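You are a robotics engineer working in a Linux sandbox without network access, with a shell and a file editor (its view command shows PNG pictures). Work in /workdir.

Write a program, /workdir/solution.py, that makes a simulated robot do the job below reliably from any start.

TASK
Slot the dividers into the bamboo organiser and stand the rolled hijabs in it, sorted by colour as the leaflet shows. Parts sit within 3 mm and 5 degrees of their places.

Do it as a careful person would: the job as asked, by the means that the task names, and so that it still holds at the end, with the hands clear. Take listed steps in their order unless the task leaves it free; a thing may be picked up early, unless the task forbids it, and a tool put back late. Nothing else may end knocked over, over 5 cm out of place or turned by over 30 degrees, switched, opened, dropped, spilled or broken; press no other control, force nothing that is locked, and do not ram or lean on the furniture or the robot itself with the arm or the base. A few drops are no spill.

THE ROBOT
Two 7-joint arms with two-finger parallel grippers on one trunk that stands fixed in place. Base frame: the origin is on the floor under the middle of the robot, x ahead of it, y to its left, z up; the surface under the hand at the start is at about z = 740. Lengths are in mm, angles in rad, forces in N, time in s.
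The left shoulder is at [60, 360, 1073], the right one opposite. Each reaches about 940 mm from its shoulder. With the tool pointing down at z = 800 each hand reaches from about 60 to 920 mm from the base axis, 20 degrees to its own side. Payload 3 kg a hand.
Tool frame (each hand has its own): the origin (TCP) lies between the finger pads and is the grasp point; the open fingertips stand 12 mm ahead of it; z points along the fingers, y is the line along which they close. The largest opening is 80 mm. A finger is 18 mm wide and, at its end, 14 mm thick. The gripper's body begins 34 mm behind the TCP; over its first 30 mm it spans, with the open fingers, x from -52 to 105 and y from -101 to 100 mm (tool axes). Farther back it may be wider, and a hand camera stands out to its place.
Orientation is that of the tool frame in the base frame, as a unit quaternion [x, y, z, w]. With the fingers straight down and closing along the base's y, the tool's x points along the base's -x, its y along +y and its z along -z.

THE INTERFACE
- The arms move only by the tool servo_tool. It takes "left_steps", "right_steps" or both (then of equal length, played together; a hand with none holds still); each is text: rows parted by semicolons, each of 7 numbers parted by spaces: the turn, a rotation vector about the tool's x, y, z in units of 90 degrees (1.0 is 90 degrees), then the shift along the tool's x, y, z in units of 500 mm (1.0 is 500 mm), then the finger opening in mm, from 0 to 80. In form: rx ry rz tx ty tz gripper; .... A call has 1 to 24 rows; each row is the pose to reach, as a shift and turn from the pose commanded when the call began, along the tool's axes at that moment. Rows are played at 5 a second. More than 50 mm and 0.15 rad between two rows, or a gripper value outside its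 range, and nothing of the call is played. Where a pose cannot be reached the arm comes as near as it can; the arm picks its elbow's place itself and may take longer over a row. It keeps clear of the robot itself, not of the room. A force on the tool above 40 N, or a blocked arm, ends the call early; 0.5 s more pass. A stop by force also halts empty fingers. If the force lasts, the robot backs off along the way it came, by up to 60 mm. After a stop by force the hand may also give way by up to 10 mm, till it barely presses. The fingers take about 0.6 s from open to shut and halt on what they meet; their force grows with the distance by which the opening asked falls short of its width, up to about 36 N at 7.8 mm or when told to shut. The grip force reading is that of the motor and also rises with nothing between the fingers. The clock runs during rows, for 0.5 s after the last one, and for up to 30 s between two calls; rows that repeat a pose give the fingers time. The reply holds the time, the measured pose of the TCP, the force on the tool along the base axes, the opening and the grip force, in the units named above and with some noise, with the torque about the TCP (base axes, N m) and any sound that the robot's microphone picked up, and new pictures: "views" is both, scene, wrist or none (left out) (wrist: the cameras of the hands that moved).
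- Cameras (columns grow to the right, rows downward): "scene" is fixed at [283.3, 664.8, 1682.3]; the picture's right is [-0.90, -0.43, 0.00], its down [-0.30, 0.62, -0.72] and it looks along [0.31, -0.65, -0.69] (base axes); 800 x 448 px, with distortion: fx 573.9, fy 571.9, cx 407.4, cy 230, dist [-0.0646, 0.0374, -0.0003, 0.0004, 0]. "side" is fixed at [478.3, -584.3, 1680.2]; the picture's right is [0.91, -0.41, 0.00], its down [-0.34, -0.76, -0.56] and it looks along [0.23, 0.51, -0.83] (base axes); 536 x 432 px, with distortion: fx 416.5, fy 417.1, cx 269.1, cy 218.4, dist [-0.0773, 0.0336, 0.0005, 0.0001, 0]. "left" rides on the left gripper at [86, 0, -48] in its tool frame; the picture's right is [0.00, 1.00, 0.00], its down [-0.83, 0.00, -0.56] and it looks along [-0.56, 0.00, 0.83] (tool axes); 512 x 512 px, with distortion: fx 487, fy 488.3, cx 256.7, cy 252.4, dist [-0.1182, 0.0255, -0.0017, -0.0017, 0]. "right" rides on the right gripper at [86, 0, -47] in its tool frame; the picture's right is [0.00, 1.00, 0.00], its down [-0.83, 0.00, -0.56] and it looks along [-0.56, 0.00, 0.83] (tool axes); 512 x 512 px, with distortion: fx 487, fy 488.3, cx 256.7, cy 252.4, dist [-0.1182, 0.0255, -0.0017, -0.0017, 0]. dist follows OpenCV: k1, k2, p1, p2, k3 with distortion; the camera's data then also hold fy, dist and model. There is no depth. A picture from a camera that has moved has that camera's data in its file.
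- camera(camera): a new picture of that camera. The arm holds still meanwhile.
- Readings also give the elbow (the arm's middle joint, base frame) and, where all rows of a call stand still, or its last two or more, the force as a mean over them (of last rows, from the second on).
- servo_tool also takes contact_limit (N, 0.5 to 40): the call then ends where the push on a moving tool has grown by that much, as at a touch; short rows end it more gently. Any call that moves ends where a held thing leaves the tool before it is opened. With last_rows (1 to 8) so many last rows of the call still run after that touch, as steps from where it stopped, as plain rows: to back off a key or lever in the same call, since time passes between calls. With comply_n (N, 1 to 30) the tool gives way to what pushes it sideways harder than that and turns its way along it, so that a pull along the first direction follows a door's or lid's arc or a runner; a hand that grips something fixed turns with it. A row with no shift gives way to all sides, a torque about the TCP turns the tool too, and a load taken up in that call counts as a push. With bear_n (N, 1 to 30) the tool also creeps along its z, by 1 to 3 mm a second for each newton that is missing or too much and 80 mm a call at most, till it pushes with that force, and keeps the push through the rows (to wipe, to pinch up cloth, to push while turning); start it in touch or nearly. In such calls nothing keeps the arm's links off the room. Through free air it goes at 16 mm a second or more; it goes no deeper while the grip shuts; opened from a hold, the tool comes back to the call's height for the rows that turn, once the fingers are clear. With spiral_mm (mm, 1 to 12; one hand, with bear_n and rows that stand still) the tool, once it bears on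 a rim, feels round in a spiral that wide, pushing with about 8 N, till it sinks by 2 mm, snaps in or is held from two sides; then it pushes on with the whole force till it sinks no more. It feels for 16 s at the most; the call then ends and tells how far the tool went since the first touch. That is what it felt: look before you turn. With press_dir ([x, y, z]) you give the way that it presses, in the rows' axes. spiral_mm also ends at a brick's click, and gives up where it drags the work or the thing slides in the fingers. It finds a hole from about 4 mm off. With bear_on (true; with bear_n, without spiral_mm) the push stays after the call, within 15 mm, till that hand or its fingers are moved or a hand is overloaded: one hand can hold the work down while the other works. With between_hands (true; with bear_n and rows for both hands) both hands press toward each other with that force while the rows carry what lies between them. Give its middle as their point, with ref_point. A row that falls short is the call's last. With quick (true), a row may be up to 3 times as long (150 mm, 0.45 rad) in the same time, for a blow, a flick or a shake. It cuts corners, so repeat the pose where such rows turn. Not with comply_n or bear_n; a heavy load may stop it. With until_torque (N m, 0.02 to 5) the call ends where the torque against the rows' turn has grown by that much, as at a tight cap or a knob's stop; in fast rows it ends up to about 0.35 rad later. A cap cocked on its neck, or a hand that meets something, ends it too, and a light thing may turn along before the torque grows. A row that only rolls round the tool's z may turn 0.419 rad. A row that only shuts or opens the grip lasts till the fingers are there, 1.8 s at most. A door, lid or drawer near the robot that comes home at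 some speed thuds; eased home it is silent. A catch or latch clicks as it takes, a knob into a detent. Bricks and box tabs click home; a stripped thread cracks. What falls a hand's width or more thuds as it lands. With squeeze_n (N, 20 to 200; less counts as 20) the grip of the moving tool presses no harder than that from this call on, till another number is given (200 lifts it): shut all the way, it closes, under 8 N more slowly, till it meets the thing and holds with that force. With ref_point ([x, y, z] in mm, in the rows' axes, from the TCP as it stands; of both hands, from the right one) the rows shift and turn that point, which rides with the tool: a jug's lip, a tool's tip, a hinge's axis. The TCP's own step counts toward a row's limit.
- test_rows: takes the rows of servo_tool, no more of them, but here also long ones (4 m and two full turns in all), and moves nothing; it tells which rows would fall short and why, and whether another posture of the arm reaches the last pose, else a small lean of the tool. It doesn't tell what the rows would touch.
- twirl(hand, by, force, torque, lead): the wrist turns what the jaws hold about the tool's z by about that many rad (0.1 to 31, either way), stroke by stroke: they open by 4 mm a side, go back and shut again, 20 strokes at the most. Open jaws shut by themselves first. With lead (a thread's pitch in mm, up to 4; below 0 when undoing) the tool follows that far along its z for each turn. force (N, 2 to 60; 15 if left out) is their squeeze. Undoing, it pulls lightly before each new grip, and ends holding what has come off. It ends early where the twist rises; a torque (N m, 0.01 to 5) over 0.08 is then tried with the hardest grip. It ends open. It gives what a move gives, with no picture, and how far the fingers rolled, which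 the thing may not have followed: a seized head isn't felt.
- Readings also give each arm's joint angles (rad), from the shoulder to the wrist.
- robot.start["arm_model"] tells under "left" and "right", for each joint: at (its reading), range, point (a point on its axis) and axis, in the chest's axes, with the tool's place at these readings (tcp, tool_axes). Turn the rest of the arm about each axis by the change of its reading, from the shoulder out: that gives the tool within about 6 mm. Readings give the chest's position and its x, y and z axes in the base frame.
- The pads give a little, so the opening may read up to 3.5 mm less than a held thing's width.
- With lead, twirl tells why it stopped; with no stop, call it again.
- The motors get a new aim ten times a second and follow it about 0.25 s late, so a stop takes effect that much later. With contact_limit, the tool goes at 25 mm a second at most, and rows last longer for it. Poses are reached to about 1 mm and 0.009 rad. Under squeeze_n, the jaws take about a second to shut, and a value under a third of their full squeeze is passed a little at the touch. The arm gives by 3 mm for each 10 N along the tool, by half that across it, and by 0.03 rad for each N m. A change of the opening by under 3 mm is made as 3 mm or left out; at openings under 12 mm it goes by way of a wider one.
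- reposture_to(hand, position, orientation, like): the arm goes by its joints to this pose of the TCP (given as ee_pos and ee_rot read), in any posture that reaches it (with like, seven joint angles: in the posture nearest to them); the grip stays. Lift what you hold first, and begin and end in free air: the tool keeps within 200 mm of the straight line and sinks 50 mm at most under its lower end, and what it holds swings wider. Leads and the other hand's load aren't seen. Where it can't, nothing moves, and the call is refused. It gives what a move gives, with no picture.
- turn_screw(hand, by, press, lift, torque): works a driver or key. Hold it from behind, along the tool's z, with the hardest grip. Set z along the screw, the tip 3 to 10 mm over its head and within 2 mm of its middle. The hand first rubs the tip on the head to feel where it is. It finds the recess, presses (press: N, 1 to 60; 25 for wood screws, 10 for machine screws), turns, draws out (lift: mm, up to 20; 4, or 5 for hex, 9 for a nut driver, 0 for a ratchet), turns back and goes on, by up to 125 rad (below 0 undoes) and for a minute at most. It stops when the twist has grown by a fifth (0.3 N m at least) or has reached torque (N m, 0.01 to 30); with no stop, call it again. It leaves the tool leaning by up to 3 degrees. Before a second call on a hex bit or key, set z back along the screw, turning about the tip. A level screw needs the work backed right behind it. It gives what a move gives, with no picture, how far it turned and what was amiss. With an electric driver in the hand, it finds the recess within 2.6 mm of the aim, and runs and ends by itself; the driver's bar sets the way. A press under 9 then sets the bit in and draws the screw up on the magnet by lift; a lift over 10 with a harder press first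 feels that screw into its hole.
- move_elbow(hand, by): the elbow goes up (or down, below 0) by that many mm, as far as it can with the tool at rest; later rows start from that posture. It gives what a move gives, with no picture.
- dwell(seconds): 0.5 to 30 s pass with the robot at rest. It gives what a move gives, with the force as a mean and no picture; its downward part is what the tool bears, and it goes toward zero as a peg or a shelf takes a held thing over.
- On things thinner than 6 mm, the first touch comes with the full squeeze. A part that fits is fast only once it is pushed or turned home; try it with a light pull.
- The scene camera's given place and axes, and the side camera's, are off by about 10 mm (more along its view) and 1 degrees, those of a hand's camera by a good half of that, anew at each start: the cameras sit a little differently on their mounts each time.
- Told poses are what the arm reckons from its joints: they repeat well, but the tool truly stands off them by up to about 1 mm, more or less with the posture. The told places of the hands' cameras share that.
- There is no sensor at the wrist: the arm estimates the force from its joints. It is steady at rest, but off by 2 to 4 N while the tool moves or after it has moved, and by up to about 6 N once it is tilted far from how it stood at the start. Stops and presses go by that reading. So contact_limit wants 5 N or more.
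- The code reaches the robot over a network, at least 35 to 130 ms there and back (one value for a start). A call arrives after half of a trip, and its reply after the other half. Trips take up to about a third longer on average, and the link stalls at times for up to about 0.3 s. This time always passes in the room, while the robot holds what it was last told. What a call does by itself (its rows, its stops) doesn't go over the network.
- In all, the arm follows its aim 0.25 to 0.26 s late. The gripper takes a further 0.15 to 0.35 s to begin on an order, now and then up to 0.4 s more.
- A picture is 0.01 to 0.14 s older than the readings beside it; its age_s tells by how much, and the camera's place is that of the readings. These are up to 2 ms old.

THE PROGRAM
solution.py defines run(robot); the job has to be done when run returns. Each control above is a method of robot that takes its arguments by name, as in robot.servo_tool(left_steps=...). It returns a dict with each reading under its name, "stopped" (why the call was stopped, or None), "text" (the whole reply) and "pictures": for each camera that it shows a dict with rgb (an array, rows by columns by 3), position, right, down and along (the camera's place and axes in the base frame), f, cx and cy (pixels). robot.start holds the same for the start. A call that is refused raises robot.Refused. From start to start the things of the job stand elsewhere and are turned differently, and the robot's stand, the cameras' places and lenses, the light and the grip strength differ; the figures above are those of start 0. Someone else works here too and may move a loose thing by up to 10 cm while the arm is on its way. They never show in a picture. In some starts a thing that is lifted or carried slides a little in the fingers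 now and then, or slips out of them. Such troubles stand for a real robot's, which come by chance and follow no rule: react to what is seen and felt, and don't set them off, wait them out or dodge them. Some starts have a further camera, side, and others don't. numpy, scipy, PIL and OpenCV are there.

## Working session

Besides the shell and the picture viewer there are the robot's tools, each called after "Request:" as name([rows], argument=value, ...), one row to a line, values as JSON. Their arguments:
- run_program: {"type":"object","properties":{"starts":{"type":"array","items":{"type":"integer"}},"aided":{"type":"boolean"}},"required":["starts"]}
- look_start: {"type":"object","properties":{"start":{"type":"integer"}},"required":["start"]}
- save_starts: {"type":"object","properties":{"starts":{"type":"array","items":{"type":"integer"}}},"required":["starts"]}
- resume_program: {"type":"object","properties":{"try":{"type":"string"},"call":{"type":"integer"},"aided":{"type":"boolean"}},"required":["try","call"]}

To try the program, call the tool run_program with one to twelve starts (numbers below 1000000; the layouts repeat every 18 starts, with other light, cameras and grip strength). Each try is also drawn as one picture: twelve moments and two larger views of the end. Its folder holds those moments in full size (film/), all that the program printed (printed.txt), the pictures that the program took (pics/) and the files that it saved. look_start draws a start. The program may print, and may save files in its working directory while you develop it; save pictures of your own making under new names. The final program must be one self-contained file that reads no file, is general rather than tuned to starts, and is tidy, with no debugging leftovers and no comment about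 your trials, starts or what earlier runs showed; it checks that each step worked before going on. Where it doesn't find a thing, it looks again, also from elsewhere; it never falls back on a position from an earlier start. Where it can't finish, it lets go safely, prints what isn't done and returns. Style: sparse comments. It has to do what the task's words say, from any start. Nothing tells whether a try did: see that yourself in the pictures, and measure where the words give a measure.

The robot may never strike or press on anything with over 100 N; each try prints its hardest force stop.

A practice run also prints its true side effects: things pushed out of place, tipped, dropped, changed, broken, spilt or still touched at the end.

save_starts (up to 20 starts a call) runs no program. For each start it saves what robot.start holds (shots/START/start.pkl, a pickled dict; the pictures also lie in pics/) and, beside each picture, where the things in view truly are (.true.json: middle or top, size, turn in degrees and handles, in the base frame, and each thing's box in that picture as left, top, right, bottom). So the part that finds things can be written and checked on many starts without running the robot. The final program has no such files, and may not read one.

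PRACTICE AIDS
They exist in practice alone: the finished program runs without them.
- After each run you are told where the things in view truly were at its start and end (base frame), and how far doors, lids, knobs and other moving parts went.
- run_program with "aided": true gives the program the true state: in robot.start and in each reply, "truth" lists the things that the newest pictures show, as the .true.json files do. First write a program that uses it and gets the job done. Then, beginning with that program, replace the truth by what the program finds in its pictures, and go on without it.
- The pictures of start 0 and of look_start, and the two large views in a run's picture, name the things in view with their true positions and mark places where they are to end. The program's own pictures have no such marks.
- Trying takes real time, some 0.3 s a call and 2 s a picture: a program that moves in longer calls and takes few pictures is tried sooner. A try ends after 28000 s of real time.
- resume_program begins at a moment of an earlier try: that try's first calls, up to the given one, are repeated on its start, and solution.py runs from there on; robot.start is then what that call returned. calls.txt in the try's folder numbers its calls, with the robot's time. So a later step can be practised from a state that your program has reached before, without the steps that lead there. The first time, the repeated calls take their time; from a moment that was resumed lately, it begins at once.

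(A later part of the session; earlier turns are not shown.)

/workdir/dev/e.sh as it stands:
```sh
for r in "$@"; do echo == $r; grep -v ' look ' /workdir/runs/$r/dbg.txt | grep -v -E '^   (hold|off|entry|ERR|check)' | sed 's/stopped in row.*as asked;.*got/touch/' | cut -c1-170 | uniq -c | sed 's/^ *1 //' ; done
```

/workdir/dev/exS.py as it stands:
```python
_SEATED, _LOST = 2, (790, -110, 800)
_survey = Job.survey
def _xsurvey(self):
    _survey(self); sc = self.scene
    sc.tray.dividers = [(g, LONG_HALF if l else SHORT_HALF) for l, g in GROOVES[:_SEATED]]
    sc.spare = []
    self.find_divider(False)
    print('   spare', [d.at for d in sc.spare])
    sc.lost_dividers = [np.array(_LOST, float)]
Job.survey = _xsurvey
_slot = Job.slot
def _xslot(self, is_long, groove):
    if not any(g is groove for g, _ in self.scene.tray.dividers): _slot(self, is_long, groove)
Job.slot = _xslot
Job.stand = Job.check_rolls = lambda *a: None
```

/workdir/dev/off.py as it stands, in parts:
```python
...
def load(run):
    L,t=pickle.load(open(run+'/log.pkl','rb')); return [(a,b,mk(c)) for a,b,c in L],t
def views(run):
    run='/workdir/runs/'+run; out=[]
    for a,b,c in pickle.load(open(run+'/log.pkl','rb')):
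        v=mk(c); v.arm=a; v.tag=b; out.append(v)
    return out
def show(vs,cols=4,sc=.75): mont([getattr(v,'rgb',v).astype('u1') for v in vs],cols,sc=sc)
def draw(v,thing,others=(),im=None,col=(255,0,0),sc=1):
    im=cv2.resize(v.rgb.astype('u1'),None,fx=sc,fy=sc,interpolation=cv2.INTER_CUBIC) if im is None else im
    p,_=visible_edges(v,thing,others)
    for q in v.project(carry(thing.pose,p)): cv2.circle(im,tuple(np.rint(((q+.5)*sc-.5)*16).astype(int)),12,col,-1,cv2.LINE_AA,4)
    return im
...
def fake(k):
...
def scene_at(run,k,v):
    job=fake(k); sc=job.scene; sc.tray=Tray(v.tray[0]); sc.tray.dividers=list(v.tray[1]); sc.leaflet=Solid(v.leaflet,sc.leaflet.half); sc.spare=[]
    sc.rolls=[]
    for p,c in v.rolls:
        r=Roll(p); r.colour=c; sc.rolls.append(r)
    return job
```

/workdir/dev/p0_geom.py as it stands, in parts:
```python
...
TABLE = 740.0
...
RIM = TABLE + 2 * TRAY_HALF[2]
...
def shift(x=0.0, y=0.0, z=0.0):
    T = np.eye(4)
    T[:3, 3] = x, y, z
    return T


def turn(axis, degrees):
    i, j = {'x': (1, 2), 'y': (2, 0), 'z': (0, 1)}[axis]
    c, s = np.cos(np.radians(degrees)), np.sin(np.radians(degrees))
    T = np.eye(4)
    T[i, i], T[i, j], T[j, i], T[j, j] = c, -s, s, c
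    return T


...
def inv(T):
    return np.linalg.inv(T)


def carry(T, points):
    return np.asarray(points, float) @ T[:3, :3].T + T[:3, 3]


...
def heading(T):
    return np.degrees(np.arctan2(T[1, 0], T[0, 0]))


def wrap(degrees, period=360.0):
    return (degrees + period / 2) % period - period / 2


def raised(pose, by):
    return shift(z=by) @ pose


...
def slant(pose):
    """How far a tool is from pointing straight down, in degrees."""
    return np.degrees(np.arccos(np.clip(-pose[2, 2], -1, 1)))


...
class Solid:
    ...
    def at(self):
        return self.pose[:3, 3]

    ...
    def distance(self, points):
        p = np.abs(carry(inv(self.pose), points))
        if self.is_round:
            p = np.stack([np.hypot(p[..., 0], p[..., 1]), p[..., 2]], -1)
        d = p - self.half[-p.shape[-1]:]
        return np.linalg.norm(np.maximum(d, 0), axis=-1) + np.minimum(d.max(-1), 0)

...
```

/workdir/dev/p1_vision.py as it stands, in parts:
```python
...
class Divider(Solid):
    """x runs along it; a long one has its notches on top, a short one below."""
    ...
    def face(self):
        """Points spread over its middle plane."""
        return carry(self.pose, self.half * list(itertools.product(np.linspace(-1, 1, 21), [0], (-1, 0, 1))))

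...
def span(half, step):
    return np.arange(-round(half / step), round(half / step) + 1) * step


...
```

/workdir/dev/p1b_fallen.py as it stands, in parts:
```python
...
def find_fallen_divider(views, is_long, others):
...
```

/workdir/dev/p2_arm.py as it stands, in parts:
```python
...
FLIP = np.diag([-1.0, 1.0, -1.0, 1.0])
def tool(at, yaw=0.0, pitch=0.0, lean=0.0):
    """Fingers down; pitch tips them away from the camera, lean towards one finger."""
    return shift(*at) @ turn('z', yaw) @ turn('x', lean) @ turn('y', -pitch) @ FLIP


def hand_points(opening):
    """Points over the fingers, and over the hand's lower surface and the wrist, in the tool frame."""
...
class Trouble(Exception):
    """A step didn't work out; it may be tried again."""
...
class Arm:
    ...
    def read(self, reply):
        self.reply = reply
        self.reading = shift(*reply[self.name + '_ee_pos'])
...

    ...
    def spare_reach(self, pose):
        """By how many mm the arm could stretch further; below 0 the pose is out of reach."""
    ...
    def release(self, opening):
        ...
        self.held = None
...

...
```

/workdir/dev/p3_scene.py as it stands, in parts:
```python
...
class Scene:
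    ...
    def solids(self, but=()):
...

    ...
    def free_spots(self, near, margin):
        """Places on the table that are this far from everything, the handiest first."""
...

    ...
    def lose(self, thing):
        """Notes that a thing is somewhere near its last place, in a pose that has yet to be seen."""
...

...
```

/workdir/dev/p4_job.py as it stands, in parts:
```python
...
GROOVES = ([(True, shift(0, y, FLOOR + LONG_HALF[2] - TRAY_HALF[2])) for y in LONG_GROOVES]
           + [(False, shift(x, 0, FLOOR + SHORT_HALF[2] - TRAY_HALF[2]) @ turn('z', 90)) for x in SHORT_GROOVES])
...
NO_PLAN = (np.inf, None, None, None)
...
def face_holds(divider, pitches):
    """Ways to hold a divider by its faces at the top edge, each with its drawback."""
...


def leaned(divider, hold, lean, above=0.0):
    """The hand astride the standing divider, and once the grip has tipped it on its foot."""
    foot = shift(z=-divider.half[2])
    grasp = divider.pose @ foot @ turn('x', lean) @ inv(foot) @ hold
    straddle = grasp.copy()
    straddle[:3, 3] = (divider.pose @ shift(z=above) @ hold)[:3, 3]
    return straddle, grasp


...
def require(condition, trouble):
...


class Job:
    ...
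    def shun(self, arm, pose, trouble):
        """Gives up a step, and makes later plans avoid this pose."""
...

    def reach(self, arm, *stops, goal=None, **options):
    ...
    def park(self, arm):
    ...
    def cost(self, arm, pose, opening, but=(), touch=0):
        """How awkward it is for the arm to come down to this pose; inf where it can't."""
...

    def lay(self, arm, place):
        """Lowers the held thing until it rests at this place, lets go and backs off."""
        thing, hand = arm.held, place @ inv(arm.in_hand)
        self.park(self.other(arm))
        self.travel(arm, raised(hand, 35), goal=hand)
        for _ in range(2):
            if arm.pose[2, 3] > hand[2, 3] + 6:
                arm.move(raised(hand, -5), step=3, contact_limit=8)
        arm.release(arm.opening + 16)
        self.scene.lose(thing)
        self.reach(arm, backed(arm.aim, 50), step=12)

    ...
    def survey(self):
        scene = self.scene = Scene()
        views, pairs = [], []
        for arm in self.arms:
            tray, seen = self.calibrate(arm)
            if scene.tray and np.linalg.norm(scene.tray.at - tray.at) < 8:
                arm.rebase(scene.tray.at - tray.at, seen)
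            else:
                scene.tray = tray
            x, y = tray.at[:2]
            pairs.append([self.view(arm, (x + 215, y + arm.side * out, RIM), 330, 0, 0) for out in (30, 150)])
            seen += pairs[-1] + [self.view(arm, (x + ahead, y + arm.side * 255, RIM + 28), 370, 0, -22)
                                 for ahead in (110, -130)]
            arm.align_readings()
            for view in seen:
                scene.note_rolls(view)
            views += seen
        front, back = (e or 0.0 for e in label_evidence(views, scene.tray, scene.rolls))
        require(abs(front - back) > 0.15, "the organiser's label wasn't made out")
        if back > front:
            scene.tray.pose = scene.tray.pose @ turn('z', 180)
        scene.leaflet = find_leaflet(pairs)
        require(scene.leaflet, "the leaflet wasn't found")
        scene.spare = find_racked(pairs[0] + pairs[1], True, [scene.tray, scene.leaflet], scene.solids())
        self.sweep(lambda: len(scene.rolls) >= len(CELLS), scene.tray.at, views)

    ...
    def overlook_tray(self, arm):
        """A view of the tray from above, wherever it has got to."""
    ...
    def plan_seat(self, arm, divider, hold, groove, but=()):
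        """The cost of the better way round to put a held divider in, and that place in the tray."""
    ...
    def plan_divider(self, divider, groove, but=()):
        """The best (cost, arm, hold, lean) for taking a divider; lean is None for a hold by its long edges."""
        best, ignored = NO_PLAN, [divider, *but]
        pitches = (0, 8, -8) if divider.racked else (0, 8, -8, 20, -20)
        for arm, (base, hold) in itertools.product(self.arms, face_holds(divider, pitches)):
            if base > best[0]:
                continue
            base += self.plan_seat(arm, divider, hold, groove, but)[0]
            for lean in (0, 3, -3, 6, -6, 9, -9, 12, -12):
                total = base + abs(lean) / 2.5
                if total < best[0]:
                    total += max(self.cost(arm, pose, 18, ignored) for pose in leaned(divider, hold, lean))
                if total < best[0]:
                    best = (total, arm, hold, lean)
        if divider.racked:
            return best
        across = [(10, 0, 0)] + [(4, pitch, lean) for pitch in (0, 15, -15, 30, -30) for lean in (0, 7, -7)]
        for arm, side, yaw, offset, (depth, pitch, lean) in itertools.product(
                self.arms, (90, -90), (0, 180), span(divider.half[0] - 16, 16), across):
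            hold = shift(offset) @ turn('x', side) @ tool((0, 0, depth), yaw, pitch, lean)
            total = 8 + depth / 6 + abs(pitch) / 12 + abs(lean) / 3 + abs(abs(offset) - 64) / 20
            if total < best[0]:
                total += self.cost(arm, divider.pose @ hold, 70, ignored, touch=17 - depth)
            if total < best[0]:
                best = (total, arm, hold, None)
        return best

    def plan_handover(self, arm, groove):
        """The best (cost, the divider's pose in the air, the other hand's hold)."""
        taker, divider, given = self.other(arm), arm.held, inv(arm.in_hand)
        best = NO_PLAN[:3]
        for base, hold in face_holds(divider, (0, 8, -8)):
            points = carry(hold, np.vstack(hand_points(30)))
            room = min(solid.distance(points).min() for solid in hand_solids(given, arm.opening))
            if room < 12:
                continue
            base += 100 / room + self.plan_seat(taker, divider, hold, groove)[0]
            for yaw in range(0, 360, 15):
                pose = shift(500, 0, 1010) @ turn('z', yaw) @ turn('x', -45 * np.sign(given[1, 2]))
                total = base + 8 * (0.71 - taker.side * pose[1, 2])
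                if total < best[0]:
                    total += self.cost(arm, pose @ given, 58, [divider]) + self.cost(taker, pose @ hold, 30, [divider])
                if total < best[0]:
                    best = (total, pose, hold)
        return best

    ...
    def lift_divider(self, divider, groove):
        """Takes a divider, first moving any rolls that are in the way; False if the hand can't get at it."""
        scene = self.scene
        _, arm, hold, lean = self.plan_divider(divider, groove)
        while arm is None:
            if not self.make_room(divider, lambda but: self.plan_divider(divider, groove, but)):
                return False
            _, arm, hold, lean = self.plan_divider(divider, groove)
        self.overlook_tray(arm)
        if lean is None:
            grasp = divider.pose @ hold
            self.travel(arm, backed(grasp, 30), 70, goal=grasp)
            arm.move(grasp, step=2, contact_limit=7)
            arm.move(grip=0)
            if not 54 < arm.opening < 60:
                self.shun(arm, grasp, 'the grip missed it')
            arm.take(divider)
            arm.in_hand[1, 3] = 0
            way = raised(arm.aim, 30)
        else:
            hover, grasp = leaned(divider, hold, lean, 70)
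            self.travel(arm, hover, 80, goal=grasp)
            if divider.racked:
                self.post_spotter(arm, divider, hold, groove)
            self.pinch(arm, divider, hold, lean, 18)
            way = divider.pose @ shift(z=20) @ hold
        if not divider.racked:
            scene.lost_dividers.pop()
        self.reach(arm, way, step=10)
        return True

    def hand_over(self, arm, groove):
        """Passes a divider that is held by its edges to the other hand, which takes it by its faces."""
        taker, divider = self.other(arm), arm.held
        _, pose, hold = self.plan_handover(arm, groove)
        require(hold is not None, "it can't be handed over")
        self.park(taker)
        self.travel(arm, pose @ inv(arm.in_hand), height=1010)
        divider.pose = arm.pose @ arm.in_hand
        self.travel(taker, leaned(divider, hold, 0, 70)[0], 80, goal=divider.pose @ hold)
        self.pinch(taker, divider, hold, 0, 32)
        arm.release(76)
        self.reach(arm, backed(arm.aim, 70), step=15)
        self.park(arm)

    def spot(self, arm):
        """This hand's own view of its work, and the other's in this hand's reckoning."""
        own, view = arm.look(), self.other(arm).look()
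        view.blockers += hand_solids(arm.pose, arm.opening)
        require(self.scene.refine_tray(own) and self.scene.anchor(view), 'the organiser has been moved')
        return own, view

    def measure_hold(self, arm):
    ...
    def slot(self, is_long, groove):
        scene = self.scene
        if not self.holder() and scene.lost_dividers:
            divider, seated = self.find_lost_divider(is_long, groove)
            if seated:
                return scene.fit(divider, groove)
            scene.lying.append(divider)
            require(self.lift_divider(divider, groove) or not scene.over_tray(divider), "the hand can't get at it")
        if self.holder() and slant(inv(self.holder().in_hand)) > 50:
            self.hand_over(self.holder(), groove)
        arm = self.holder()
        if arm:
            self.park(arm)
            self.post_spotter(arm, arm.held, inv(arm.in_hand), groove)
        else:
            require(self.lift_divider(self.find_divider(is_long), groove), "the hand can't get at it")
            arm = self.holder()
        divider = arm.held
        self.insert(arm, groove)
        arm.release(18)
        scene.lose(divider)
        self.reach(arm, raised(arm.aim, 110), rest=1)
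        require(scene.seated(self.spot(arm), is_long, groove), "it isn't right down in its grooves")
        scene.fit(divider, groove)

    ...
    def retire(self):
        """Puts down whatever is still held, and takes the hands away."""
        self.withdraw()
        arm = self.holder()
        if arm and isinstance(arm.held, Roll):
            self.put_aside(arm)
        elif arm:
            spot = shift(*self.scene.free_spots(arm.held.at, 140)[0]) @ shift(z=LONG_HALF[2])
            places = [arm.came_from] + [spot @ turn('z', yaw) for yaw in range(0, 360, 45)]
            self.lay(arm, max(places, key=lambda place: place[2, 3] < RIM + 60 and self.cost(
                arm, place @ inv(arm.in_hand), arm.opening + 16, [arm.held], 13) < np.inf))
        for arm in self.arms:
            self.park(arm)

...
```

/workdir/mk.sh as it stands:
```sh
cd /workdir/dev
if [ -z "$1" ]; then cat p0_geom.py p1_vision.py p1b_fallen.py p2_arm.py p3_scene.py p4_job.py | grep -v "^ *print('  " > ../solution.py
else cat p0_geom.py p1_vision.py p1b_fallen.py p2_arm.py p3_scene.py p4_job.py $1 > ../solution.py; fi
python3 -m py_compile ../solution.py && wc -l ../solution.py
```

```bash
cd /workdir; head -30 runs/028_start207/dbg.txt | cut -c1-260
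```

```text
  #0 look left call 4 view [0.1 0.1 0.6 1.7 0.1 1.5 0.6]
  #1 look left call 6 view [0.1 0.5 0.5 1.5 0.1 1.2 1.5]
  #2 look left call 8 view [ 0.1  0.   0.5  2.2 -0.1  0.8  0.7]
  #3 look left call 10 view [ 0.2  0.7  0.5  1.2 -0.5  1.7 -0.4]
  #4 look left call 13 view [ 0.3  0.5  0.1  1.5 -0.1  1.2 -1.7]
  #5 look left call 15 view [ 0.5  0.8 -0.2  1.   0.2  1.4  0.3]
  #6 look left call 17 view [ 0.4  0.6 -0.3  1.3  0.2  1.2  0.2]
  !! call 18 left reach stopped: None [ 746.1  270.6 1104. ] [-2.1, -0.6, -0.5] 79.9 ['left hand out of reach, approached as far as the arm can: row 4 (row 4: the arm is stretched; short by 23.0 mm and 0.07 rad)', "left joints allow a turn about the tool's z o
  NOTE _xsurvey () the left hand was held up 
  #7 look left call 22 view [0.4 0.1 0.2 1.7 0.1 1.5 0.6]
  #8 look left call 24 view [0.4 0.4 0.1 1.6 0.3 1.2 1.4]
  #9 look left call 26 view [ 0.5  0.   0.1  2.2 -0.1  0.8  0.7]
  #10 look left call 28 view [ 0.5  0.6  0.1  1.2 -0.2  1.6 -0.5]
  #11 look left call 30 view [ 0.2  0.4  0.2  1.5 -0.2  1.2 -1.7]
  #12 look left call 32 view [ 0.4  0.8 -0.1  1.   0.   1.4  0.4]
  #13 look left call 34 view [ 0.3  0.6 -0.1  1.3  0.1  1.2  0.2]
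  !! call 35 left reach stopped: None [ 745.7  270.  1103.4] [-1.3, 0.9, -0.8] 79.9 ['left hand out of reach, approached as far as the arm can: row 4 (row 4: the arm is stretched; short by 23.0 mm and 0.07 rad)', "left joints allow a turn about the tool's z of
  NOTE _xsurvey () the left hand was held up 
  #14 look left call 39 view [0.4 0.1 0.2 1.7 0.1 1.5 0.6]
  #15 look left call 41 view [0.4 0.4 0.1 1.6 0.2 1.2 1.4]
  #16 look left call 43 view [ 0.4  0.   0.2  2.2 -0.1  0.8  0.7]
  #17 look left call 45 view [ 0.4  0.6  0.2  1.2 -0.3  1.7 -0.4]
  #18 look left call 47 view [ 0.1  0.5  0.4  1.5 -0.3  1.2 -1.6]
  #19 look left call 49 view [ 0.4  0.8  0.   1.  -0.   1.4  0.4]
  #20 look left call 51 view [ 0.2  0.6  0.   1.3 -0.   1.2  0.3]
  !! call 52 left reach stopped: None [ 746.3  270.9 1103.6] [-0.6, -0.8, 0.8] 79.9 ['left hand out of reach, approached as far as the arm can: row 4 (row 4: the arm is stretched; short by 23.0 mm and 0.07 rad)', "left joints allow a turn about the tool's z of
  NOTE _xsurvey () the left hand was held up 
  #21 look left call 56 view [0.3 0.1 0.3 1.7 0.1 1.5 0.6]
  #22 look left call 58 view [0.4 0.4 0.2 1.6 0.2 1.2 1.4]
  #23 look left call 60 view [ 0.4  0.   0.3  2.2 -0.1  0.8  0.7]
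```

```bash
cd /workdir; cat >> dev/exS.py <<'E'
_ainit = Arm.__init__
def _xinit(self, robot, name):
    _ainit(self, robot, name)
    m = robot.start['arm_model'][name]
    w = np.array(m['tool_axes']) @ (np.array(m['point'][5]) - m['tcp'])
    self.wrist_back, self.wrist_out = -w[2], np.hypot(w[0], w[1])
    print('   wrist', self.wrist_back, self.wrist_out)
Arm.__init__ = _xinit
E
sh mk.sh "dbg.py exS.py"; python3 - <<'E'
exec(open('/workdir/dev/off.py').read())
j=fake(9); a=j.arms[0]; m=a.robot.start['arm_model']['left']; print(a.wrist_back,a.wrist_out,np.array(m['tool_axes']) @ (np.array(m['point'][5]) - m['tcp']))
E
```

```text
2056 ../solution.py
206.93187928812085 88.07195632197488 [  84.18   25.48 -207.  ]
```

Request:
resume_program(try="026_start207", call=112, aided=true)

```text
start 207: the program ran to its end; ended at 1094 s after 450 calls; force stops 0; side effects: none; picture: runs/029_start207/film.png
truly, at the start (base frame, mm): bamboo organiser middle [649.0, 34.0, 772.0], turned -90.0 degrees; long divider middle [821.0, 136.0, 775.0], turned -89.0 degrees; long divider middle [856.0, 136.0, 775.0], turned -89.0 degrees; short divider middle [792.0, -110.0, 775.0], turned -90.0 degrees; short divider middle [827.0, -110.0, 775.0], turned -90.0 degrees; short divider middle [862.0, -110.0, 775.0], turned -90.0 degrees; rolled hijab middle [642.0, -160.0, 786.0], turned -163.0 degrees; rolled hijab middle [425.0, 199.0, 786.0], turned 82.0 degrees; rolled hijab middle [647.0, -241.0, 786.0], turned -155.0 degrees; rolled hijab middle [524.0, 291.0, 786.0], turned 58.0 degrees; rolled hijab middle [737.0, 222.0, 786.0], turned 51.0 degrees; rolled hijab middle [530.0, -237.0, 786.0], turned -141.0 degrees; rolled hijab middle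 [796.0, 321.0, 786.0], turned 169.0 degrees; rolled hijab middle [799.0, -256.0, 786.0], turned -126.0 degrees; rolled hijab middle [437.0, -64.0, 786.0], turned 8.0 degrees; rolled hijab middle [618.0, 387.0, 786.0], turned 46.0 degrees
truly, at the end (base frame, mm): bamboo organiser middle [649.0, 34.0, 772.0], turned -90.0 degrees; long divider middle [682.0, 35.0, 774.0], turned -89.0 degrees; long divider middle [618.0, 34.0, 774.0], turned -90.0 degrees; short divider middle [778.0, -110.0, 758.0], turned -90.0 degrees; short divider middle [649.0, 98.0, 774.0], turned -180.0 degrees; short divider middle [650.0, 34.0, 774.0], turned -180.0 degrees; rolled hijab middle [642.0, -160.0, 786.0], turned -163.0 degrees; rolled hijab middle [425.0, 199.0, 786.0], turned 82.0 degrees; rolled hijab middle [647.0, -241.0, 786.0], turned -155.0 degrees; rolled hijab middle [524.0, 291.0, 786.0], turned 58.0 degrees; rolled hijab middle [737.0, 222.0, 786.0], turned 51.0 degrees; rolled hijab middle [530.0, -237.0, 786.0], turned -141.0 degrees; rolled hijab middle [796.0, 321.0, 786.0], turned 169.0 degrees; rolled hijab middle [799.0, -256.0, 786.0], turned -126.0 degrees; rolled hijab middle [437.0, -64.0, 786.0], turned 8.0 degrees; rolled hijab middle [618.0, 387.0, 786.0], turned 46.0 degrees
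  NOTE _xslot (False,) it wasn't found 
  NOTE _xslot (False,) it wasn't found 
Not done: slotting divider 5, standing the green hijab, standing the teal hijab, standing the blue hijab, standing the purple hijab, standing the yellow hijab, standing the orange hijab, standing the red hijab, standing the pink hijab, standing the white hijab, standing the tan hijab, standing the brown hijab, standingEND 1094.3 1086.2
```

```bash
cd /workdir; cut -c1-200 runs/029_start207/dbg.txt | awk '/ look /{if($6!="view"||0)print $1,$3,$5,$6; else last=$1; next}{print last, $0}' | sed 's/stopped in row.*as asked;.*got/touch/' | grep -v -E ' (hold|off|entry) | spot$' | sed -n 1,70p
```

```text
    wrist 206.95871 87.99241307543565
    wrist 206.97445 87.9494932565015
#18    spare [array([ 827.2, -111.4,  775. ]), array([ 862. , -111.4,  775. ])]
#23    seated 0.34 102 [0.  1.2 9.7 0.  1.1 0. ]
#26 right 60 pinch
#25    hover right 0.97 70 0.0 -6
#25    seated 0.98 124 [0.  0.1 0.3 0.  0.2 0.2]
#37    seated 0.24 224 [0.  2.3 4.1 0.  0.8 0.5]
#42 right 100 fetch_roll
#41   !! call 105 right lay stopped: touch [470
#49 right 124 pinch
#48    hover right 0.88 68 -62.0 -12
#48    seated 0.99 136 [0.  0.1 0.4 0.  0.  0.2]
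#60    seated 0.16 432 [0.  2.4 4.6 0.  0.  0.6]
#70   NOTE _xslot (False,) it wasn't found 
#76    seated 0.2 200 [0.  0.8 9.5 0.  1.2 0.7]
#86   NOTE _xslot (False,) it wasn't found 
#92    seated 0.19 203 [ 0.   0.4 10.4  0.   0.6  0.6]
#102   NOTE _xslot (False,) it wasn't found 
#108    seated 0.19 215 [0.  2.1 7.1 0.  3.1 0.2]
#118   NOTE _xslot (False,) it wasn't found 
#124    seated 0.17 199 [0.  1.1 5.  0.  0.5 0.1]
#134   NOTE _xslot (False,) it wasn't found 
#140    seated 0.16 198 [0.  1.4 6.7 0.  1.3 0.1]
#150   NOTE _xslot (False,) it wasn't found 
#156    seated 0.21 201 [0.  1.7 9.7 0.  0.3 0.4]
#166   NOTE _xslot (False,) it wasn't found 
#172    seated 0.18 197 [0.  2.1 6.6 0.  0.3 0.3]
#182   NOTE _xslot (False,) it wasn't found 
#182 Not done: slotting divider 5, standing the green hijab, standing the teal hijab, standing the blue hijab, standing the purple hijab, standing the yellow hijab, standing the orange hijab, standing the 
#184 FINAL 0 None
```

```bash
cd /workdir; cat > /tmp/t.py <<'E'
exec(open('/workdir/dev/off.py').read())
V=views('029_start207'); job=scene_at('',9,V[60]); sc=job.scene
vs=V[56:61]
print([(t['centre'],t.get('yaw'),t['tilt']) for t in V[57].truth if 'short' in t['name']], [(r.colour,r.at.round()) for r in sc.rolls if r.at[1]<0])
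d=find_fallen_divider(vs,False,sc.solids()); print(d.pose)
pickle.dump(d.pose,open('/tmp/d4.pkl','wb'))
g=GROOVES[4][1]
print(job.plan_divider(d,g)[0]); near=[r for r in sc.rolls if d.distance(r.top)<150]; print([r.colour for r in near], job.plan_divider(d,g,near)[0])
arm=job.arms[1]
for side,yaw in itertools.product((90,-90),(0,180)):
  for offset in (-80,-64,64,80):
    hold=shift(offset)@turn('x',side)@tool((0,0,4),yaw,0,0); P=d.pose@hold
    if slant(P)>60 or P[1,3]>-110: continue
    f,b=hand_points(70); pts=carry(P,np.vstack([f-(0,0,13),b]))
    print(side,yaw,offset,P[:3,3],round(slant(P)),round(arm.spare_reach(P)),[(type(s).__name__,getattr(s,'colour',0),round(s.distance(pts).min())) for s in sc.solids() if s.distance(pts).min()<6],round(pts[:,2].min()-TABLE))
show([draw(v,d,sc.solids()) for v in vs[1:]],4,.78)
E
python3 /tmp/t.py
```

```text
[([778.0, -110.0, 758.0], -90.0, 125), ([649.0, 98.0, 774.0], -180.0, 0), ([650.0, 34.0, 774.0], -180.0, 0)] [('green', array([ 641., -161.,  786.])), ('white', array([436., -66., 786.])), ('pink', array([ 798., -258.,  786.])), ('blue', array([ 647., -242.,  786.])), ('orange', array([ 530., -237.,  786.]))]
[[   0.     -0.56   -0.83  777.69]
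 [  -1.     -0.     -0.   -111.72]
 [  -0.      0.83   -0.56  758.67]
 [   0.      0.      0.      1.  ]]
inf
['green', 'pink', 'blue'] inf
-90 0 64 [ 775.48 -175.72  761.92] 34 -100 [('Solid', 0, 0), ('Solid', 0, 2), ('Roll', 'green', -8)] -5
-90 0 80 [ 775.49 -191.72  761.91] 34 -100 [('Solid', 0, 0), ('Solid', 0, -1), ('Roll', 'green', -6), ('Roll', 'blue', 4)] -5
-90 180 64 [ 775.48 -175.72  761.92] 34 136 [('Roll', 'green', -8)] -5
-90 180 80 [ 775.49 -191.72  761.91] 34 140 [('Roll', 'green', -6), ('Roll', 'blue', 4)] -5
```

View /workdir/pics/a.png

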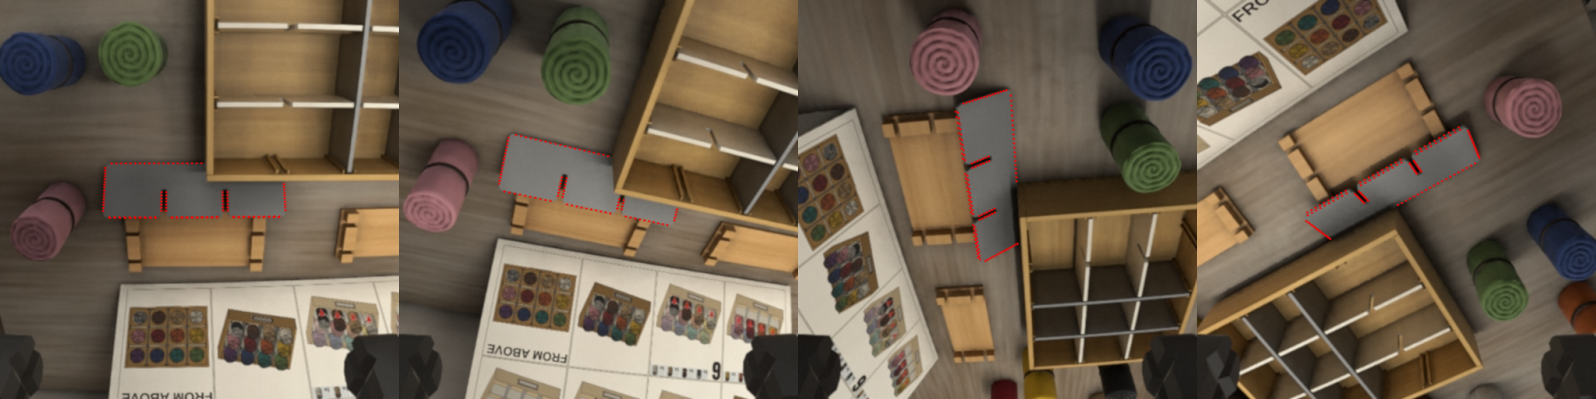

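```bash
cd /workdir; python3 - <<'E'
import pickle,glob,numpy as np
for f in sorted(glob.glob('runs/02[3-7]*/calls.pkl')):
    C=pickle.load(open(f,'rb')); first=None
    for k,c in enumerate(C):
        if first is None or not (c[0]-C[k-1][0]<=3 and c[2]==C[k-1][2] and c[3]==C[k-1][3]) or (C[k-1][8] and 'left the' in C[k-1][8]): first=c
        if c[3]=='Divider' and (c[8] and 'left the' in c[8] or c[7]<1.2):
            print(f[5:17],c[0]-first[0],'dt %.1f'%(c[1]-first[1]),np.round(first[5]),np.round(c[5]),c[7],(c[8] or '')[:40])
E
```

```text
023_start107 1 dt 0.8 [ 796. -209.  824.] [ 796. -209.  836.] 0.0 stopped in row 1 (right hand): the held 
023_start107 0 dt 0.0 [ 829. -210.  824.] [ 829. -210.  824.] 0.0 stopped in row 3 (right hand): the held 
024_start118 1 dt 1.5 [849. -98. 823.] [797. -78. 911.] 0.0 stopped in row 4 (right hand): the held 
024_start120 0 dt 0.0 [ 777. -160.  823.] [ 777. -160.  823.] 0.0 
027_start207 0 dt 0.0 [ 818. -109.  823.] [ 818. -109.  823.] 0.0 stopped in row 3 (right hand): the held 
```

```bash
cd /workdir; python3 - <<'E'
p='dev/p4_job.py'; s=open(p).read()
def rep(a,b):
    global s
    assert s.count(a)==1,a
    s=s.replace(a,b)
rep('''def leaned(divider, hold, lean, above=0.0):''','''def edge_holds(divider):
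    """Ways to hold a fallen divider by its long edges: (drawback, hold, how far the fingertips may touch)."""
    holds, offsets = [], span(divider.half[0] - 16, 16)
    across = [(10, 0, 0)] + [(4, pitch, lean) for pitch in (0, 15, -15, 30, -30) for lean in (0, 7, -7)]
    for side, yaw, offset, (depth, pitch, lean) in itertools.product((90, -90), (0, 180), offsets, across):
        hold = shift(offset) @ turn('x', side) @ tool((0, 0, depth), yaw, pitch, lean)
        drawback = 8 + depth / 6 + abs(pitch) / 12 + abs(lean) / 3 + abs(abs(offset) - 64) / 20
        holds.append((drawback, hold, 17 - depth))
    rise = abs(divider.pose[2, 2])
    if 0.15 < rise < 0.7 and abs(divider.pose[2, 0]) < 0.3:
        for yaw, offset, pitch in itertools.product((0, 180), offsets, (0, 15, -15)):
            at = carry(divider.pose, (offset, 0, 0)) + (0, 0, 8 - rise * divider.half[2])
            hold = inv(divider.pose) @ tool(at, heading(divider.pose) + yaw, pitch)
            holds.append((20 + abs(pitch) / 4 + abs(offset) / 40, hold, 10))
    return holds


def leaned(divider, hold, lean, above=0.0):''')
a=s.index("        across = [(10, 0, 0)] + [(4, pitch, lean) for pitch in (0, 15, -15, 30, -30) for lean in (0, 7, -7)]\n        for arm, side")
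b=s.index("    def plan_handover")
s=s[:a]+'''        for arm, (total, hold, touch) in itertools.product(self.arms, edge_holds(divider)):
            if total < best[0]:
                total += self.cost(arm, divider.pose @ hold, 70, ignored, touch)
            if total < best[0]:
                best = (total, arm, hold, None)
        return best

'''+s[b:]
rep('''            if not 54 < arm.opening < 60:
                self.shun(arm, grasp, 'the grip missed it')
''','''            if not 30 < arm.opening < 60:
                self.shun(arm, grasp, 'the grip missed it')
''')
rep('''        self.reach(arm, way, step=10)
        return True
''','''        self.reach(arm, way, step=10)
        if lean is None and (abs(hold[2, 2]) > 0.14 or arm.opening < 54):
            self.lay_divider(arm)
            raise Trouble('it had to be laid flat first')
        return True

    def lay_divider(self, arm):
        """Puts the held divider down on a free part of the table, tilted as it was taken."""
        divider, solids = arm.held, self.scene.solids([arm.held])
        taken = Divider(arm.came_from, divider.is_long)
        rest = shift(*-taken.at[:2], -taken.lowest) @ taken.pose
        best = NO_PLAN[:2]
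        for (rank, spot), yaw in itertools.product(enumerate(self.scene.free_spots(divider.at, 90)[:120:4]),
                                                   range(0, 360, 30)):
            place = shift(*spot) @ turn('z', yaw) @ rest
            gap = min(solid.distance(Divider(place, divider.is_long).face()).min() for solid in solids)
            total = rank / 5 + 200 / gap if gap > 5 else np.inf
            if total < best[0]:
                total += self.cost(arm, place @ inv(arm.in_hand), 76, [divider], 13)
            if total < best[0]:
                best = (total, place)
        require(best[1] is not None, 'there is no room to put it down')
        self.lay(arm, best[1])
''')
rep('''        arm.release(arm.opening + 16)
        self.scene.lose(thing)''','''        arm.release(76 if isinstance(thing, Divider) and arm.opening > 20 else arm.opening + 16)
        self.scene.lose(thing)''')
a=s.index("            spot = shift(*self.scene.free_spots(arm.held.at, 140)[0])")
b=s.index("        for arm in self.arms:\n            self.park(arm)")
print(s[a-200:b])
open(p,'w').write(s)
E
```

```text
atever is still held, and takes the hands away."""
        self.withdraw()
        arm = self.holder()
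        if arm and isinstance(arm.held, Roll):
            self.put_aside(arm)
        elif arm:
            spot = shift(*self.scene.free_spots(arm.held.at, 140)[0]) @ shift(z=LONG_HALF[2])
            places = [arm.came_from] + [spot @ turn('z', yaw) for yaw in range(0, 360, 45)]
            self.lay(arm, max(places, key=lambda place: place[2, 3] < RIM + 60 and self.cost(
                arm, place @ inv(arm.in_hand), arm.opening + 16, [arm.held], 13) < np.inf))
```

```bash
cd /workdir; python3 - <<'E'
p='dev/p4_job.py'; s=open(p).read()
a=s.index("        elif arm:\n            spot = shift(*self.scene.free_spots(arm.held.at, 140)[0])")
b=s.index("        for arm in self.arms:\n            self.park(arm)")
s=s[:a]+'''        elif arm and arm.came_from[2, 3] < RIM + 60 and self.cost(
                arm, arm.came_from @ inv(arm.in_hand), arm.opening + 16, [arm.held], 13) < np.inf:
            self.lay(arm, arm.came_from)
        elif arm:
            self.lay_divider(arm)
'''+s[b:]
s=s.replace('''        self.overlook_tray(arm)
        if lean is None:
''','''        self.overlook_tray(arm)
        print('   lift', divider.racked, divider.at, round(slant(divider.pose @ FLIP)), arm.name, round(_, 1), lean, hold[:3, 2], hold[0, 3])
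        if lean is None:
''')
s=s.replace('''            if not 30 < arm.opening < 60:
''','''            print('   edges', arm.opening, arm.pose[:3, 3] - grasp[:3, 3])
            if not 30 < arm.opening < 60:
''')
s=s.replace('''            scene.lying.append(divider)
''','''            scene.lying.append(divider)
            print('   found', divider.at, round(slant(divider.pose @ FLIP)))
''')
open(p,'w').write(s)
E
cat > dev/f.sh <<'E'
for r in "$@"; do echo == $r; grep -v ' look ' /workdir/runs/$r/dbg.txt | grep -v -E '^   (seated|hover|hold|off|entry|ERR|check|placed|wrist|lift True)|^FINAL|slipped out|lay stopped|lift_divider stopped' | sed 's/stopped in row.*as asked;.*got/touch/' | cut -c1-130 | uniq -c | sed 's/^ *1 //' ; done
E
sh mk.sh "dbg.py exS.py"
```

```text
2093 ../solution.py
```

Request:
resume_program(try="026_start207", call=112, aided=true)

```text
start 207: the program ran to its end; ended at 612 s after 220 calls; force stops 0; side effects: none; picture: runs/030_start207/film.png
truly, at the start (base frame, mm): bamboo organiser middle [649.0, 34.0, 772.0], turned -90.0 degrees; long divider middle [821.0, 136.0, 775.0], turned -89.0 degrees; long divider middle [856.0, 136.0, 775.0], turned -89.0 degrees; short divider middle [792.0, -110.0, 775.0], turned -90.0 degrees; short divider middle [827.0, -110.0, 775.0], turned -90.0 degrees; short divider middle [862.0, -110.0, 775.0], turned -90.0 degrees; rolled hijab middle [642.0, -160.0, 786.0], turned -163.0 degrees; rolled hijab middle [425.0, 199.0, 786.0], turned 82.0 degrees; rolled hijab middle [647.0, -241.0, 786.0], turned -155.0 degrees; rolled hijab middle [524.0, 291.0, 786.0], turned 58.0 degrees; rolled hijab middle [737.0, 222.0, 786.0], turned 51.0 degrees; rolled hijab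 middle [530.0, -237.0, 786.0], turned -141.0 degrees; rolled hijab middle [796.0, 321.0, 786.0], turned 169.0 degrees; rolled hijab middle [799.0, -256.0, 786.0], turned -126.0 degrees; rolled hijab middle [437.0, -64.0, 786.0], turned 8.0 degrees; rolled hijab middle [618.0, 387.0, 786.0], turned 46.0 degrees
truly, at the end (base frame, mm): bamboo organiser middle [648.0, 34.0, 772.0], turned -90.0 degrees; long divider middle [681.0, 34.0, 774.0], turned -90.0 degrees; long divider middle [617.0, 34.0, 774.0], turned -90.0 degrees; short divider middle [650.0, 34.0, 774.0], turned 0.0 degrees; short divider middle [649.0, 98.0, 774.0], turned 180.0 degrees; short divider middle [649.0, -30.0, 774.0], turned 180.0 degrees; rolled hijab middle [642.0, -160.0, 786.0], turned -163.0 degrees; rolled hijab middle [425.0, 199.0, 786.0], turned 82.0 degrees; rolled hijab middle [470.0, 123.0, 786.0], turned -114.0 degrees; rolled hijab middle [524.0, 291.0, 786.0], turned 58.0 degrees; rolled hijab middle [737.0, 222.0, 786.0], turned 51.0 degrees; rolled hijab middle [530.0, -237.0, 786.0], turned -141.0 degrees; rolled hijab middle [796.0, 321.0, 786.0], turned 169.0 degrees; rolled hijab middle [490.0, -139.0, 786.0], turned -174.0 degrees; rolled hijab middle [437.0, -64.0, 786.0], turned 8.0 degrees; rolled hijab middle [618.0, 387.0, 786.0], turned 46.0 degrees
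FINAL 0 None
END 612.2 607.6
```

```bash
cd /workdir; sh dev/f.sh 030_start207
```

```text
== 030_start207
   spare [array([ 827.5, -111.1,  775. ]), array([ 862.3, -111.3,  775. ])]
   found [ 782.8 -112.3  760.4] 90
   found [ 781.5 -111.9  760.7] 88
   lift False [ 781.5 -111.9  760.7] 88 right 19.4 None [-0.5 -0.9 -0.1] 80.0
   edges 57.1 [ 1.8 -0.1  1.2]
```

```bash
cd /workdir; grep "#55 look\|#56 look" runs/029_start207/dbg.txt; sed -n '1p;$p' runs/029_start207/calls.txt; sed -i 's/^_SEATED, _LOST = .*/_SEATED, _LOST = 4, (790, -110, 800)/; s/^    self.find_divider(False)/    if _SEATED < 4: self.find_divider(False)/' dev/exS.py; sh mk.sh "dbg.py exS.py"; grep -n "cam" runs/029_start207/calls.txt | sed -n 92,104p
```

```text
  #55 look left call 141 spot [ 0.4  0.1 -0.3  1.9  0.4  1.1 -1.6]
  #56 look right call 144 view [ 0.5  0.7  0.   1.1 -0.   1.3  1.6]
1 0.1 s camera
562 1094.4 s camera
2093 ../solution.py
230:230 398.8 s camera
233:233 408.4 s camera
236:236 416.8 s camera
243:243 430.4 s camera
244:244 430.5 s camera
247:247 434.6 s camera
248:248 434.7 s camera
252:252 440.6 s camera
253:253 440.7 s camera
256:256 447.1 s camera
258:258 449.9 s camera
260:260 451.6 s camera
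262:262 454.6 s camera
```

Request:
resume_program(try="029_start207", call=254, aided=true)

```text
start 207: the program ran to its end; ended at 1110 s after 334 calls; force stops 0; side effects: none; picture: runs/031_start207/film.png
truly, at the start (base frame, mm): bamboo organiser middle [649.0, 34.0, 772.0], turned -90.0 degrees; long divider middle [821.0, 136.0, 775.0], turned -89.0 degrees; long divider middle [856.0, 136.0, 775.0], turned -89.0 degrees; short divider middle [792.0, -110.0, 775.0], turned -90.0 degrees; short divider middle [827.0, -110.0, 775.0], turned -90.0 degrees; short divider middle [862.0, -110.0, 775.0], turned -90.0 degrees; rolled hijab middle [642.0, -160.0, 786.0], turned -163.0 degrees; rolled hijab middle [425.0, 199.0, 786.0], turned 82.0 degrees; rolled hijab middle [647.0, -241.0, 786.0], turned -155.0 degrees; rolled hijab middle [524.0, 291.0, 786.0], turned 58.0 degrees; rolled hijab middle [737.0, 222.0, 786.0], turned 51.0 degrees; rolled hijab middle [530.0, -237.0, 786.0], turned -141.0 degrees; rolled hijab middle [796.0, 321.0, 786.0], turned 169.0 degrees; rolled hijab middle [799.0, -256.0, 786.0], turned -126.0 degrees; rolled hijab middle [437.0, -64.0, 786.0], turned 8.0 degrees; rolled hijab middle [618.0, 387.0, 786.0], turned 46.0 degrees
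truly, at the end (base frame, mm): bamboo organiser middle [649.0, 34.0, 772.0], turned -90.0 degrees; long divider middle [682.0, 35.0, 774.0], turned -89.0 degrees; long divider middle [618.0, 34.0, 774.0], turned -90.0 degrees; short divider middle [777.0, -110.0, 769.0], turned -90.0 degrees; short divider middle [649.0, 98.0, 774.0], turned -180.0 degrees; short divider middle [650.0, 34.0, 774.0], turned -180.0 degrees; rolled hijab middle [642.0, -160.0, 786.0], turned -163.0 degrees; rolled hijab middle [425.0, 199.0, 786.0], turned 82.0 degrees; rolled hijab middle [647.0, -241.0, 786.0], turned -155.0 degrees; rolled hijab middle [524.0, 291.0, 786.0], turned 58.0 degrees; rolled hijab middle [737.0, 222.0, 786.0], turned 51.0 degrees; rolled hijab middle [530.0, -237.0, 786.0], turned -141.0 degrees; rolled hijab middle [796.0, 321.0, 786.0], turned 169.0 degrees; rolled hijab middle [799.0, -256.0, 786.0], turned -126.0 degrees; rolled hijab middle [437.0, -64.0, 786.0], turned 8.0 degrees; rolled hijab middle [618.0, 387.0, 786.0], turned 46.0 degrees
  NOTE _xslot (False,) it wasn't found 
  NOTE _xslot (False,) it wasn't found 
Not done: slotting divider 5, standing the green hijab, standing the teal hijab, standing the blue hijab, standing the purple hijab, standing the yellow hijab, standing the orange hijab, standing the red hijab, standing the pink hijab, standing the white hijab, standing the tan hijab, standing the brown hijab, standingEND 1109.7 1102.8
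```

```bash
cd /workdir; sh dev/f.sh 031_start207 | head -40
```

```text
== 031_start207
   spare []
   found [ 778.1 -111.8  758.4] 123
   lift False [ 778.1 -111.8  758.4] 123 right 23.9 None [ 0.  -0.8  0.5] 32.038979174545005
   edges 3.8 [ 0.   1.  14.2]
  NOTE _xslot (False,) the grip missed it 
   found [ 777.9 -111.2  769.2] 180
  NOTE _xslot (False,) it wasn't found 
   found [ 777.9 -111.   768.4] 180
  NOTE _xslot (False,) it wasn't found 
   found [ 777.9 -111.   768.8] 180
  NOTE _xslot (False,) it wasn't found 
   found [ 777.8 -110.9  768.7] 180
  NOTE _xslot (False,) it wasn't found 
   found [ 777.7 -110.8  768.9] 180
  NOTE _xslot (False,) it wasn't found 
   found [ 777.9 -111.   768.7] 180
  NOTE _xslot (False,) it wasn't found 
   found [ 777.8 -111.   768.8] 180
  NOTE _xslot (False,) it wasn't found 
Not done: slotting divider 5, standing the green hijab, standing the teal hijab, standing the blue hijab, standing the purple hija
```

```bash
cd /workdir; grep -A4 "lift False" runs/031_start207/dbg.txt | cut -c1-420; python3 - <<'E'
exec(open('/workdir/dev/off.py').read())
V=views('031_start207'); i=[k for k,l in enumerate(V) if l.call>0]; 
import re
n=[int(re.findall(r'#(\d+)',l)[0]) for l in open('/workdir/runs/031_start207/dbg.txt').read().split('lift False')[0].split('\n') if ' look ' in l][-1]
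print(n); show([V[n-2],V[n+5],V[n+6]],3,.8)
E
```

```text
   lift False [ 778.1 -111.8  758.4] 123 right 23.9 None [ 0.  -0.8  0.5] 32.038979174545005
  !! call 54 right lift_divider stopped: stopped in row 14 (right hand): the force on the tool changed by as much as was asked; the commanded pose now lies on the row's line, as far along as the tool got [ 777.7 -143.2  758.9] [0.2, 1.2, 2.5] 69.6  [0.34, 1.065, -0.065, 1.222, 0.079, 0.857, 1.829]
   edges 3.8 [ 0.   1.  14.2]
  NOTE _xslot (False,) the grip missed it 
  #24 look left call 63 view [0.4 0.8 0.  0.9 0.3 1.8 0.7]
23
```

View /workdir/pics/a.png

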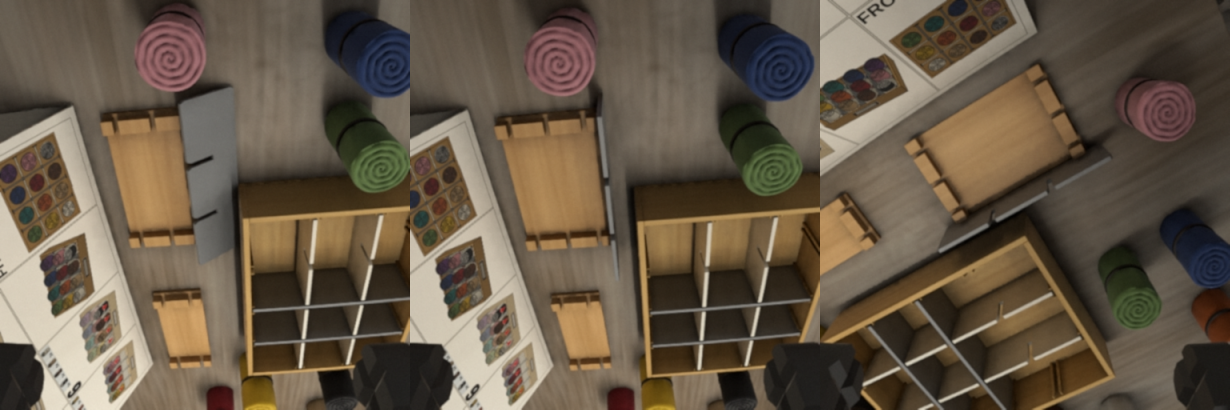

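```bash
cd /workdir; python3 - <<'E'
p='dev/p4_job.py'; s=open(p).read()
def rep(a,b):
    global s
    assert s.count(a)==1,a
    s=s.replace(a,b)
rep('''    foot = shift(z=-divider.half[2])
    grasp = divider.pose @ foot @ turn('x', lean) @ inv(foot) @ hold
    straddle = grasp.copy()
    straddle[:3, 3] = (divider.pose @ shift(z=above) @ hold)[:3, 3]
''','''    up = np.sign(hold[2, 3])
    foot = shift(z=-up * divider.half[2])
    grasp = divider.pose @ foot @ turn('x', lean) @ inv(foot) @ hold
    straddle = grasp.copy()
    straddle[:3, 3] = (divider.pose @ shift(z=up * above) @ hold)[:3, 3]
''')
rep('''        for arm, (base, hold) in itertools.product(self.arms, face_holds(divider, pitches)):
            if base > best[0]:
                continue
            base += self.plan_seat(arm, divider, hold, groove, but)[0]
''','''        holds = face_holds(divider, pitches)
        if divider.pose[2, 2] < 0:
            holds = [(30 + base, turn('x', 180) @ hold) for base, hold in holds]
        for arm, (base, hold) in itertools.product(self.arms, holds):
            if base > best[0]:
                continue
            if hold[2, 3] > 0:
                base += self.plan_seat(arm, divider, hold, groove, but)[0]
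''')
rep('''            way = raised(arm.aim, 30)
''','''            way, usable = raised(arm.aim, 30), abs(hold[2, 2]) < 0.14 and arm.opening > 54
''')
rep('''            way = divider.pose @ shift(z=20) @ hold
''','''            way, usable = leaned(divider, hold, 0, 20)[0], hold[2, 3] > 0
''')
rep('''        if lean is None and (abs(hold[2, 2]) > 0.14 or arm.opening < 54):
''','''        if not usable:
''')
rep('''        """Puts the held divider down on a free part of the table, tilted as it was taken."""
        divider, solids = arm.held, self.scene.solids([arm.held])
        taken = Divider(arm.came_from, divider.is_long)
        rest = shift(*-taken.at[:2], -taken.lowest) @ taken.pose
''','''        """Puts the held divider down on a free part of the table, so that it comes to lie flat."""
        divider, hold, solids = arm.held, inv(arm.in_hand), self.scene.solids([arm.held])
        rest = min((turn('x', swing) for swing in range(0, 360, 5) if abs(wrap(swing, 180)) >= 30),
                   key=lambda pose: slant(pose @ hold))
        rest = raised(rest, -Divider(rest, divider.is_long).lowest)
''')
rep("total += self.cost(arm, place @ inv(arm.in_hand), 76, [divider], 13)","total += self.cost(arm, place @ hold, 76, [divider], 13)")
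rep("        self.lay(arm, best[1])\n","        self.lay(arm, best[1], 76)\n")
rep("        arm.release(76 if isinstance(thing, Divider) and arm.opening > 20 else arm.opening + 16)\n","        arm.release(opening or arm.opening + 16)\n")
rep("    def lay(self, arm, place):","    def lay(self, arm, place, opening=None):")
open(p,'w').write(s)
E
sh mk.sh "dbg.py exS.py"
```

```text
2099 ../solution.py
```

Request:
resume_program(try="029_start207", call=254, aided=true)

```text
start 207: the program ran to its end; ended at 904 s after 218 calls; force stops 0; side effects: none; picture: runs/032_start207/film.png
truly, at the start (base frame, mm): bamboo organiser middle [649.0, 34.0, 772.0], turned -90.0 degrees; long divider middle [821.0, 136.0, 775.0], turned -89.0 degrees; long divider middle [856.0, 136.0, 775.0], turned -89.0 degrees; short divider middle [792.0, -110.0, 775.0], turned -90.0 degrees; short divider middle [827.0, -110.0, 775.0], turned -90.0 degrees; short divider middle [862.0, -110.0, 775.0], turned -90.0 degrees; rolled hijab middle [642.0, -160.0, 786.0], turned -163.0 degrees; rolled hijab middle [425.0, 199.0, 786.0], turned 82.0 degrees; rolled hijab middle [647.0, -241.0, 786.0], turned -155.0 degrees; rolled hijab middle [524.0, 291.0, 786.0], turned 58.0 degrees; rolled hijab middle [737.0, 222.0, 786.0], turned 51.0 degrees; rolled hijab middle [530.0, -237.0, 786.0], turned -141.0 degrees; rolled hijab middle [796.0, 321.0, 786.0], turned 169.0 degrees; rolled hijab middle [799.0, -256.0, 786.0], turned -126.0 degrees; rolled hijab middle [437.0, -64.0, 786.0], turned 8.0 degrees; rolled hijab middle [618.0, 387.0, 786.0], turned 46.0 degrees
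truly, at the end (base frame, mm): bamboo organiser middle [649.0, 34.0, 772.0], turned -90.0 degrees; long divider middle [682.0, 35.0, 774.0], turned -89.0 degrees; long divider middle [618.0, 34.0, 774.0], turned -90.0 degrees; short divider middle [650.0, -30.0, 774.0], turned -180.0 degrees; short divider middle [649.0, 98.0, 774.0], turned -180.0 degrees; short divider middle [650.0, 34.0, 774.0], turned -180.0 degrees; rolled hijab middle [642.0, -160.0, 786.0], turned -163.0 degrees; rolled hijab middle [425.0, 199.0, 786.0], turned 82.0 degrees; rolled hijab middle [647.0, -241.0, 786.0], turned -155.0 degrees; rolled hijab middle [524.0, 291.0, 786.0], turned 58.0 degrees; rolled hijab middle [737.0, 222.0, 786.0], turned 51.0 degrees; rolled hijab middle [530.0, -237.0, 786.0], turned -141.0 degrees; rolled hijab middle [796.0, 321.0, 786.0], turned 169.0 degrees; rolled hijab middle [799.0, -256.0, 786.0], turned -126.0 degrees; rolled hijab middle [437.0, -64.0, 786.0], turned 8.0 degrees; rolled hijab middle [618.0, 387.0, 786.0], turned 46.0 degrees
  NOTE _xslot (False,) the right hand was held up 
  NOTE _xslot (False,) the right hand was held up 
  NOTE _xslot (False,) it had to be laid flat first 
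FINAL 0 None
END 903.9 897.7
```

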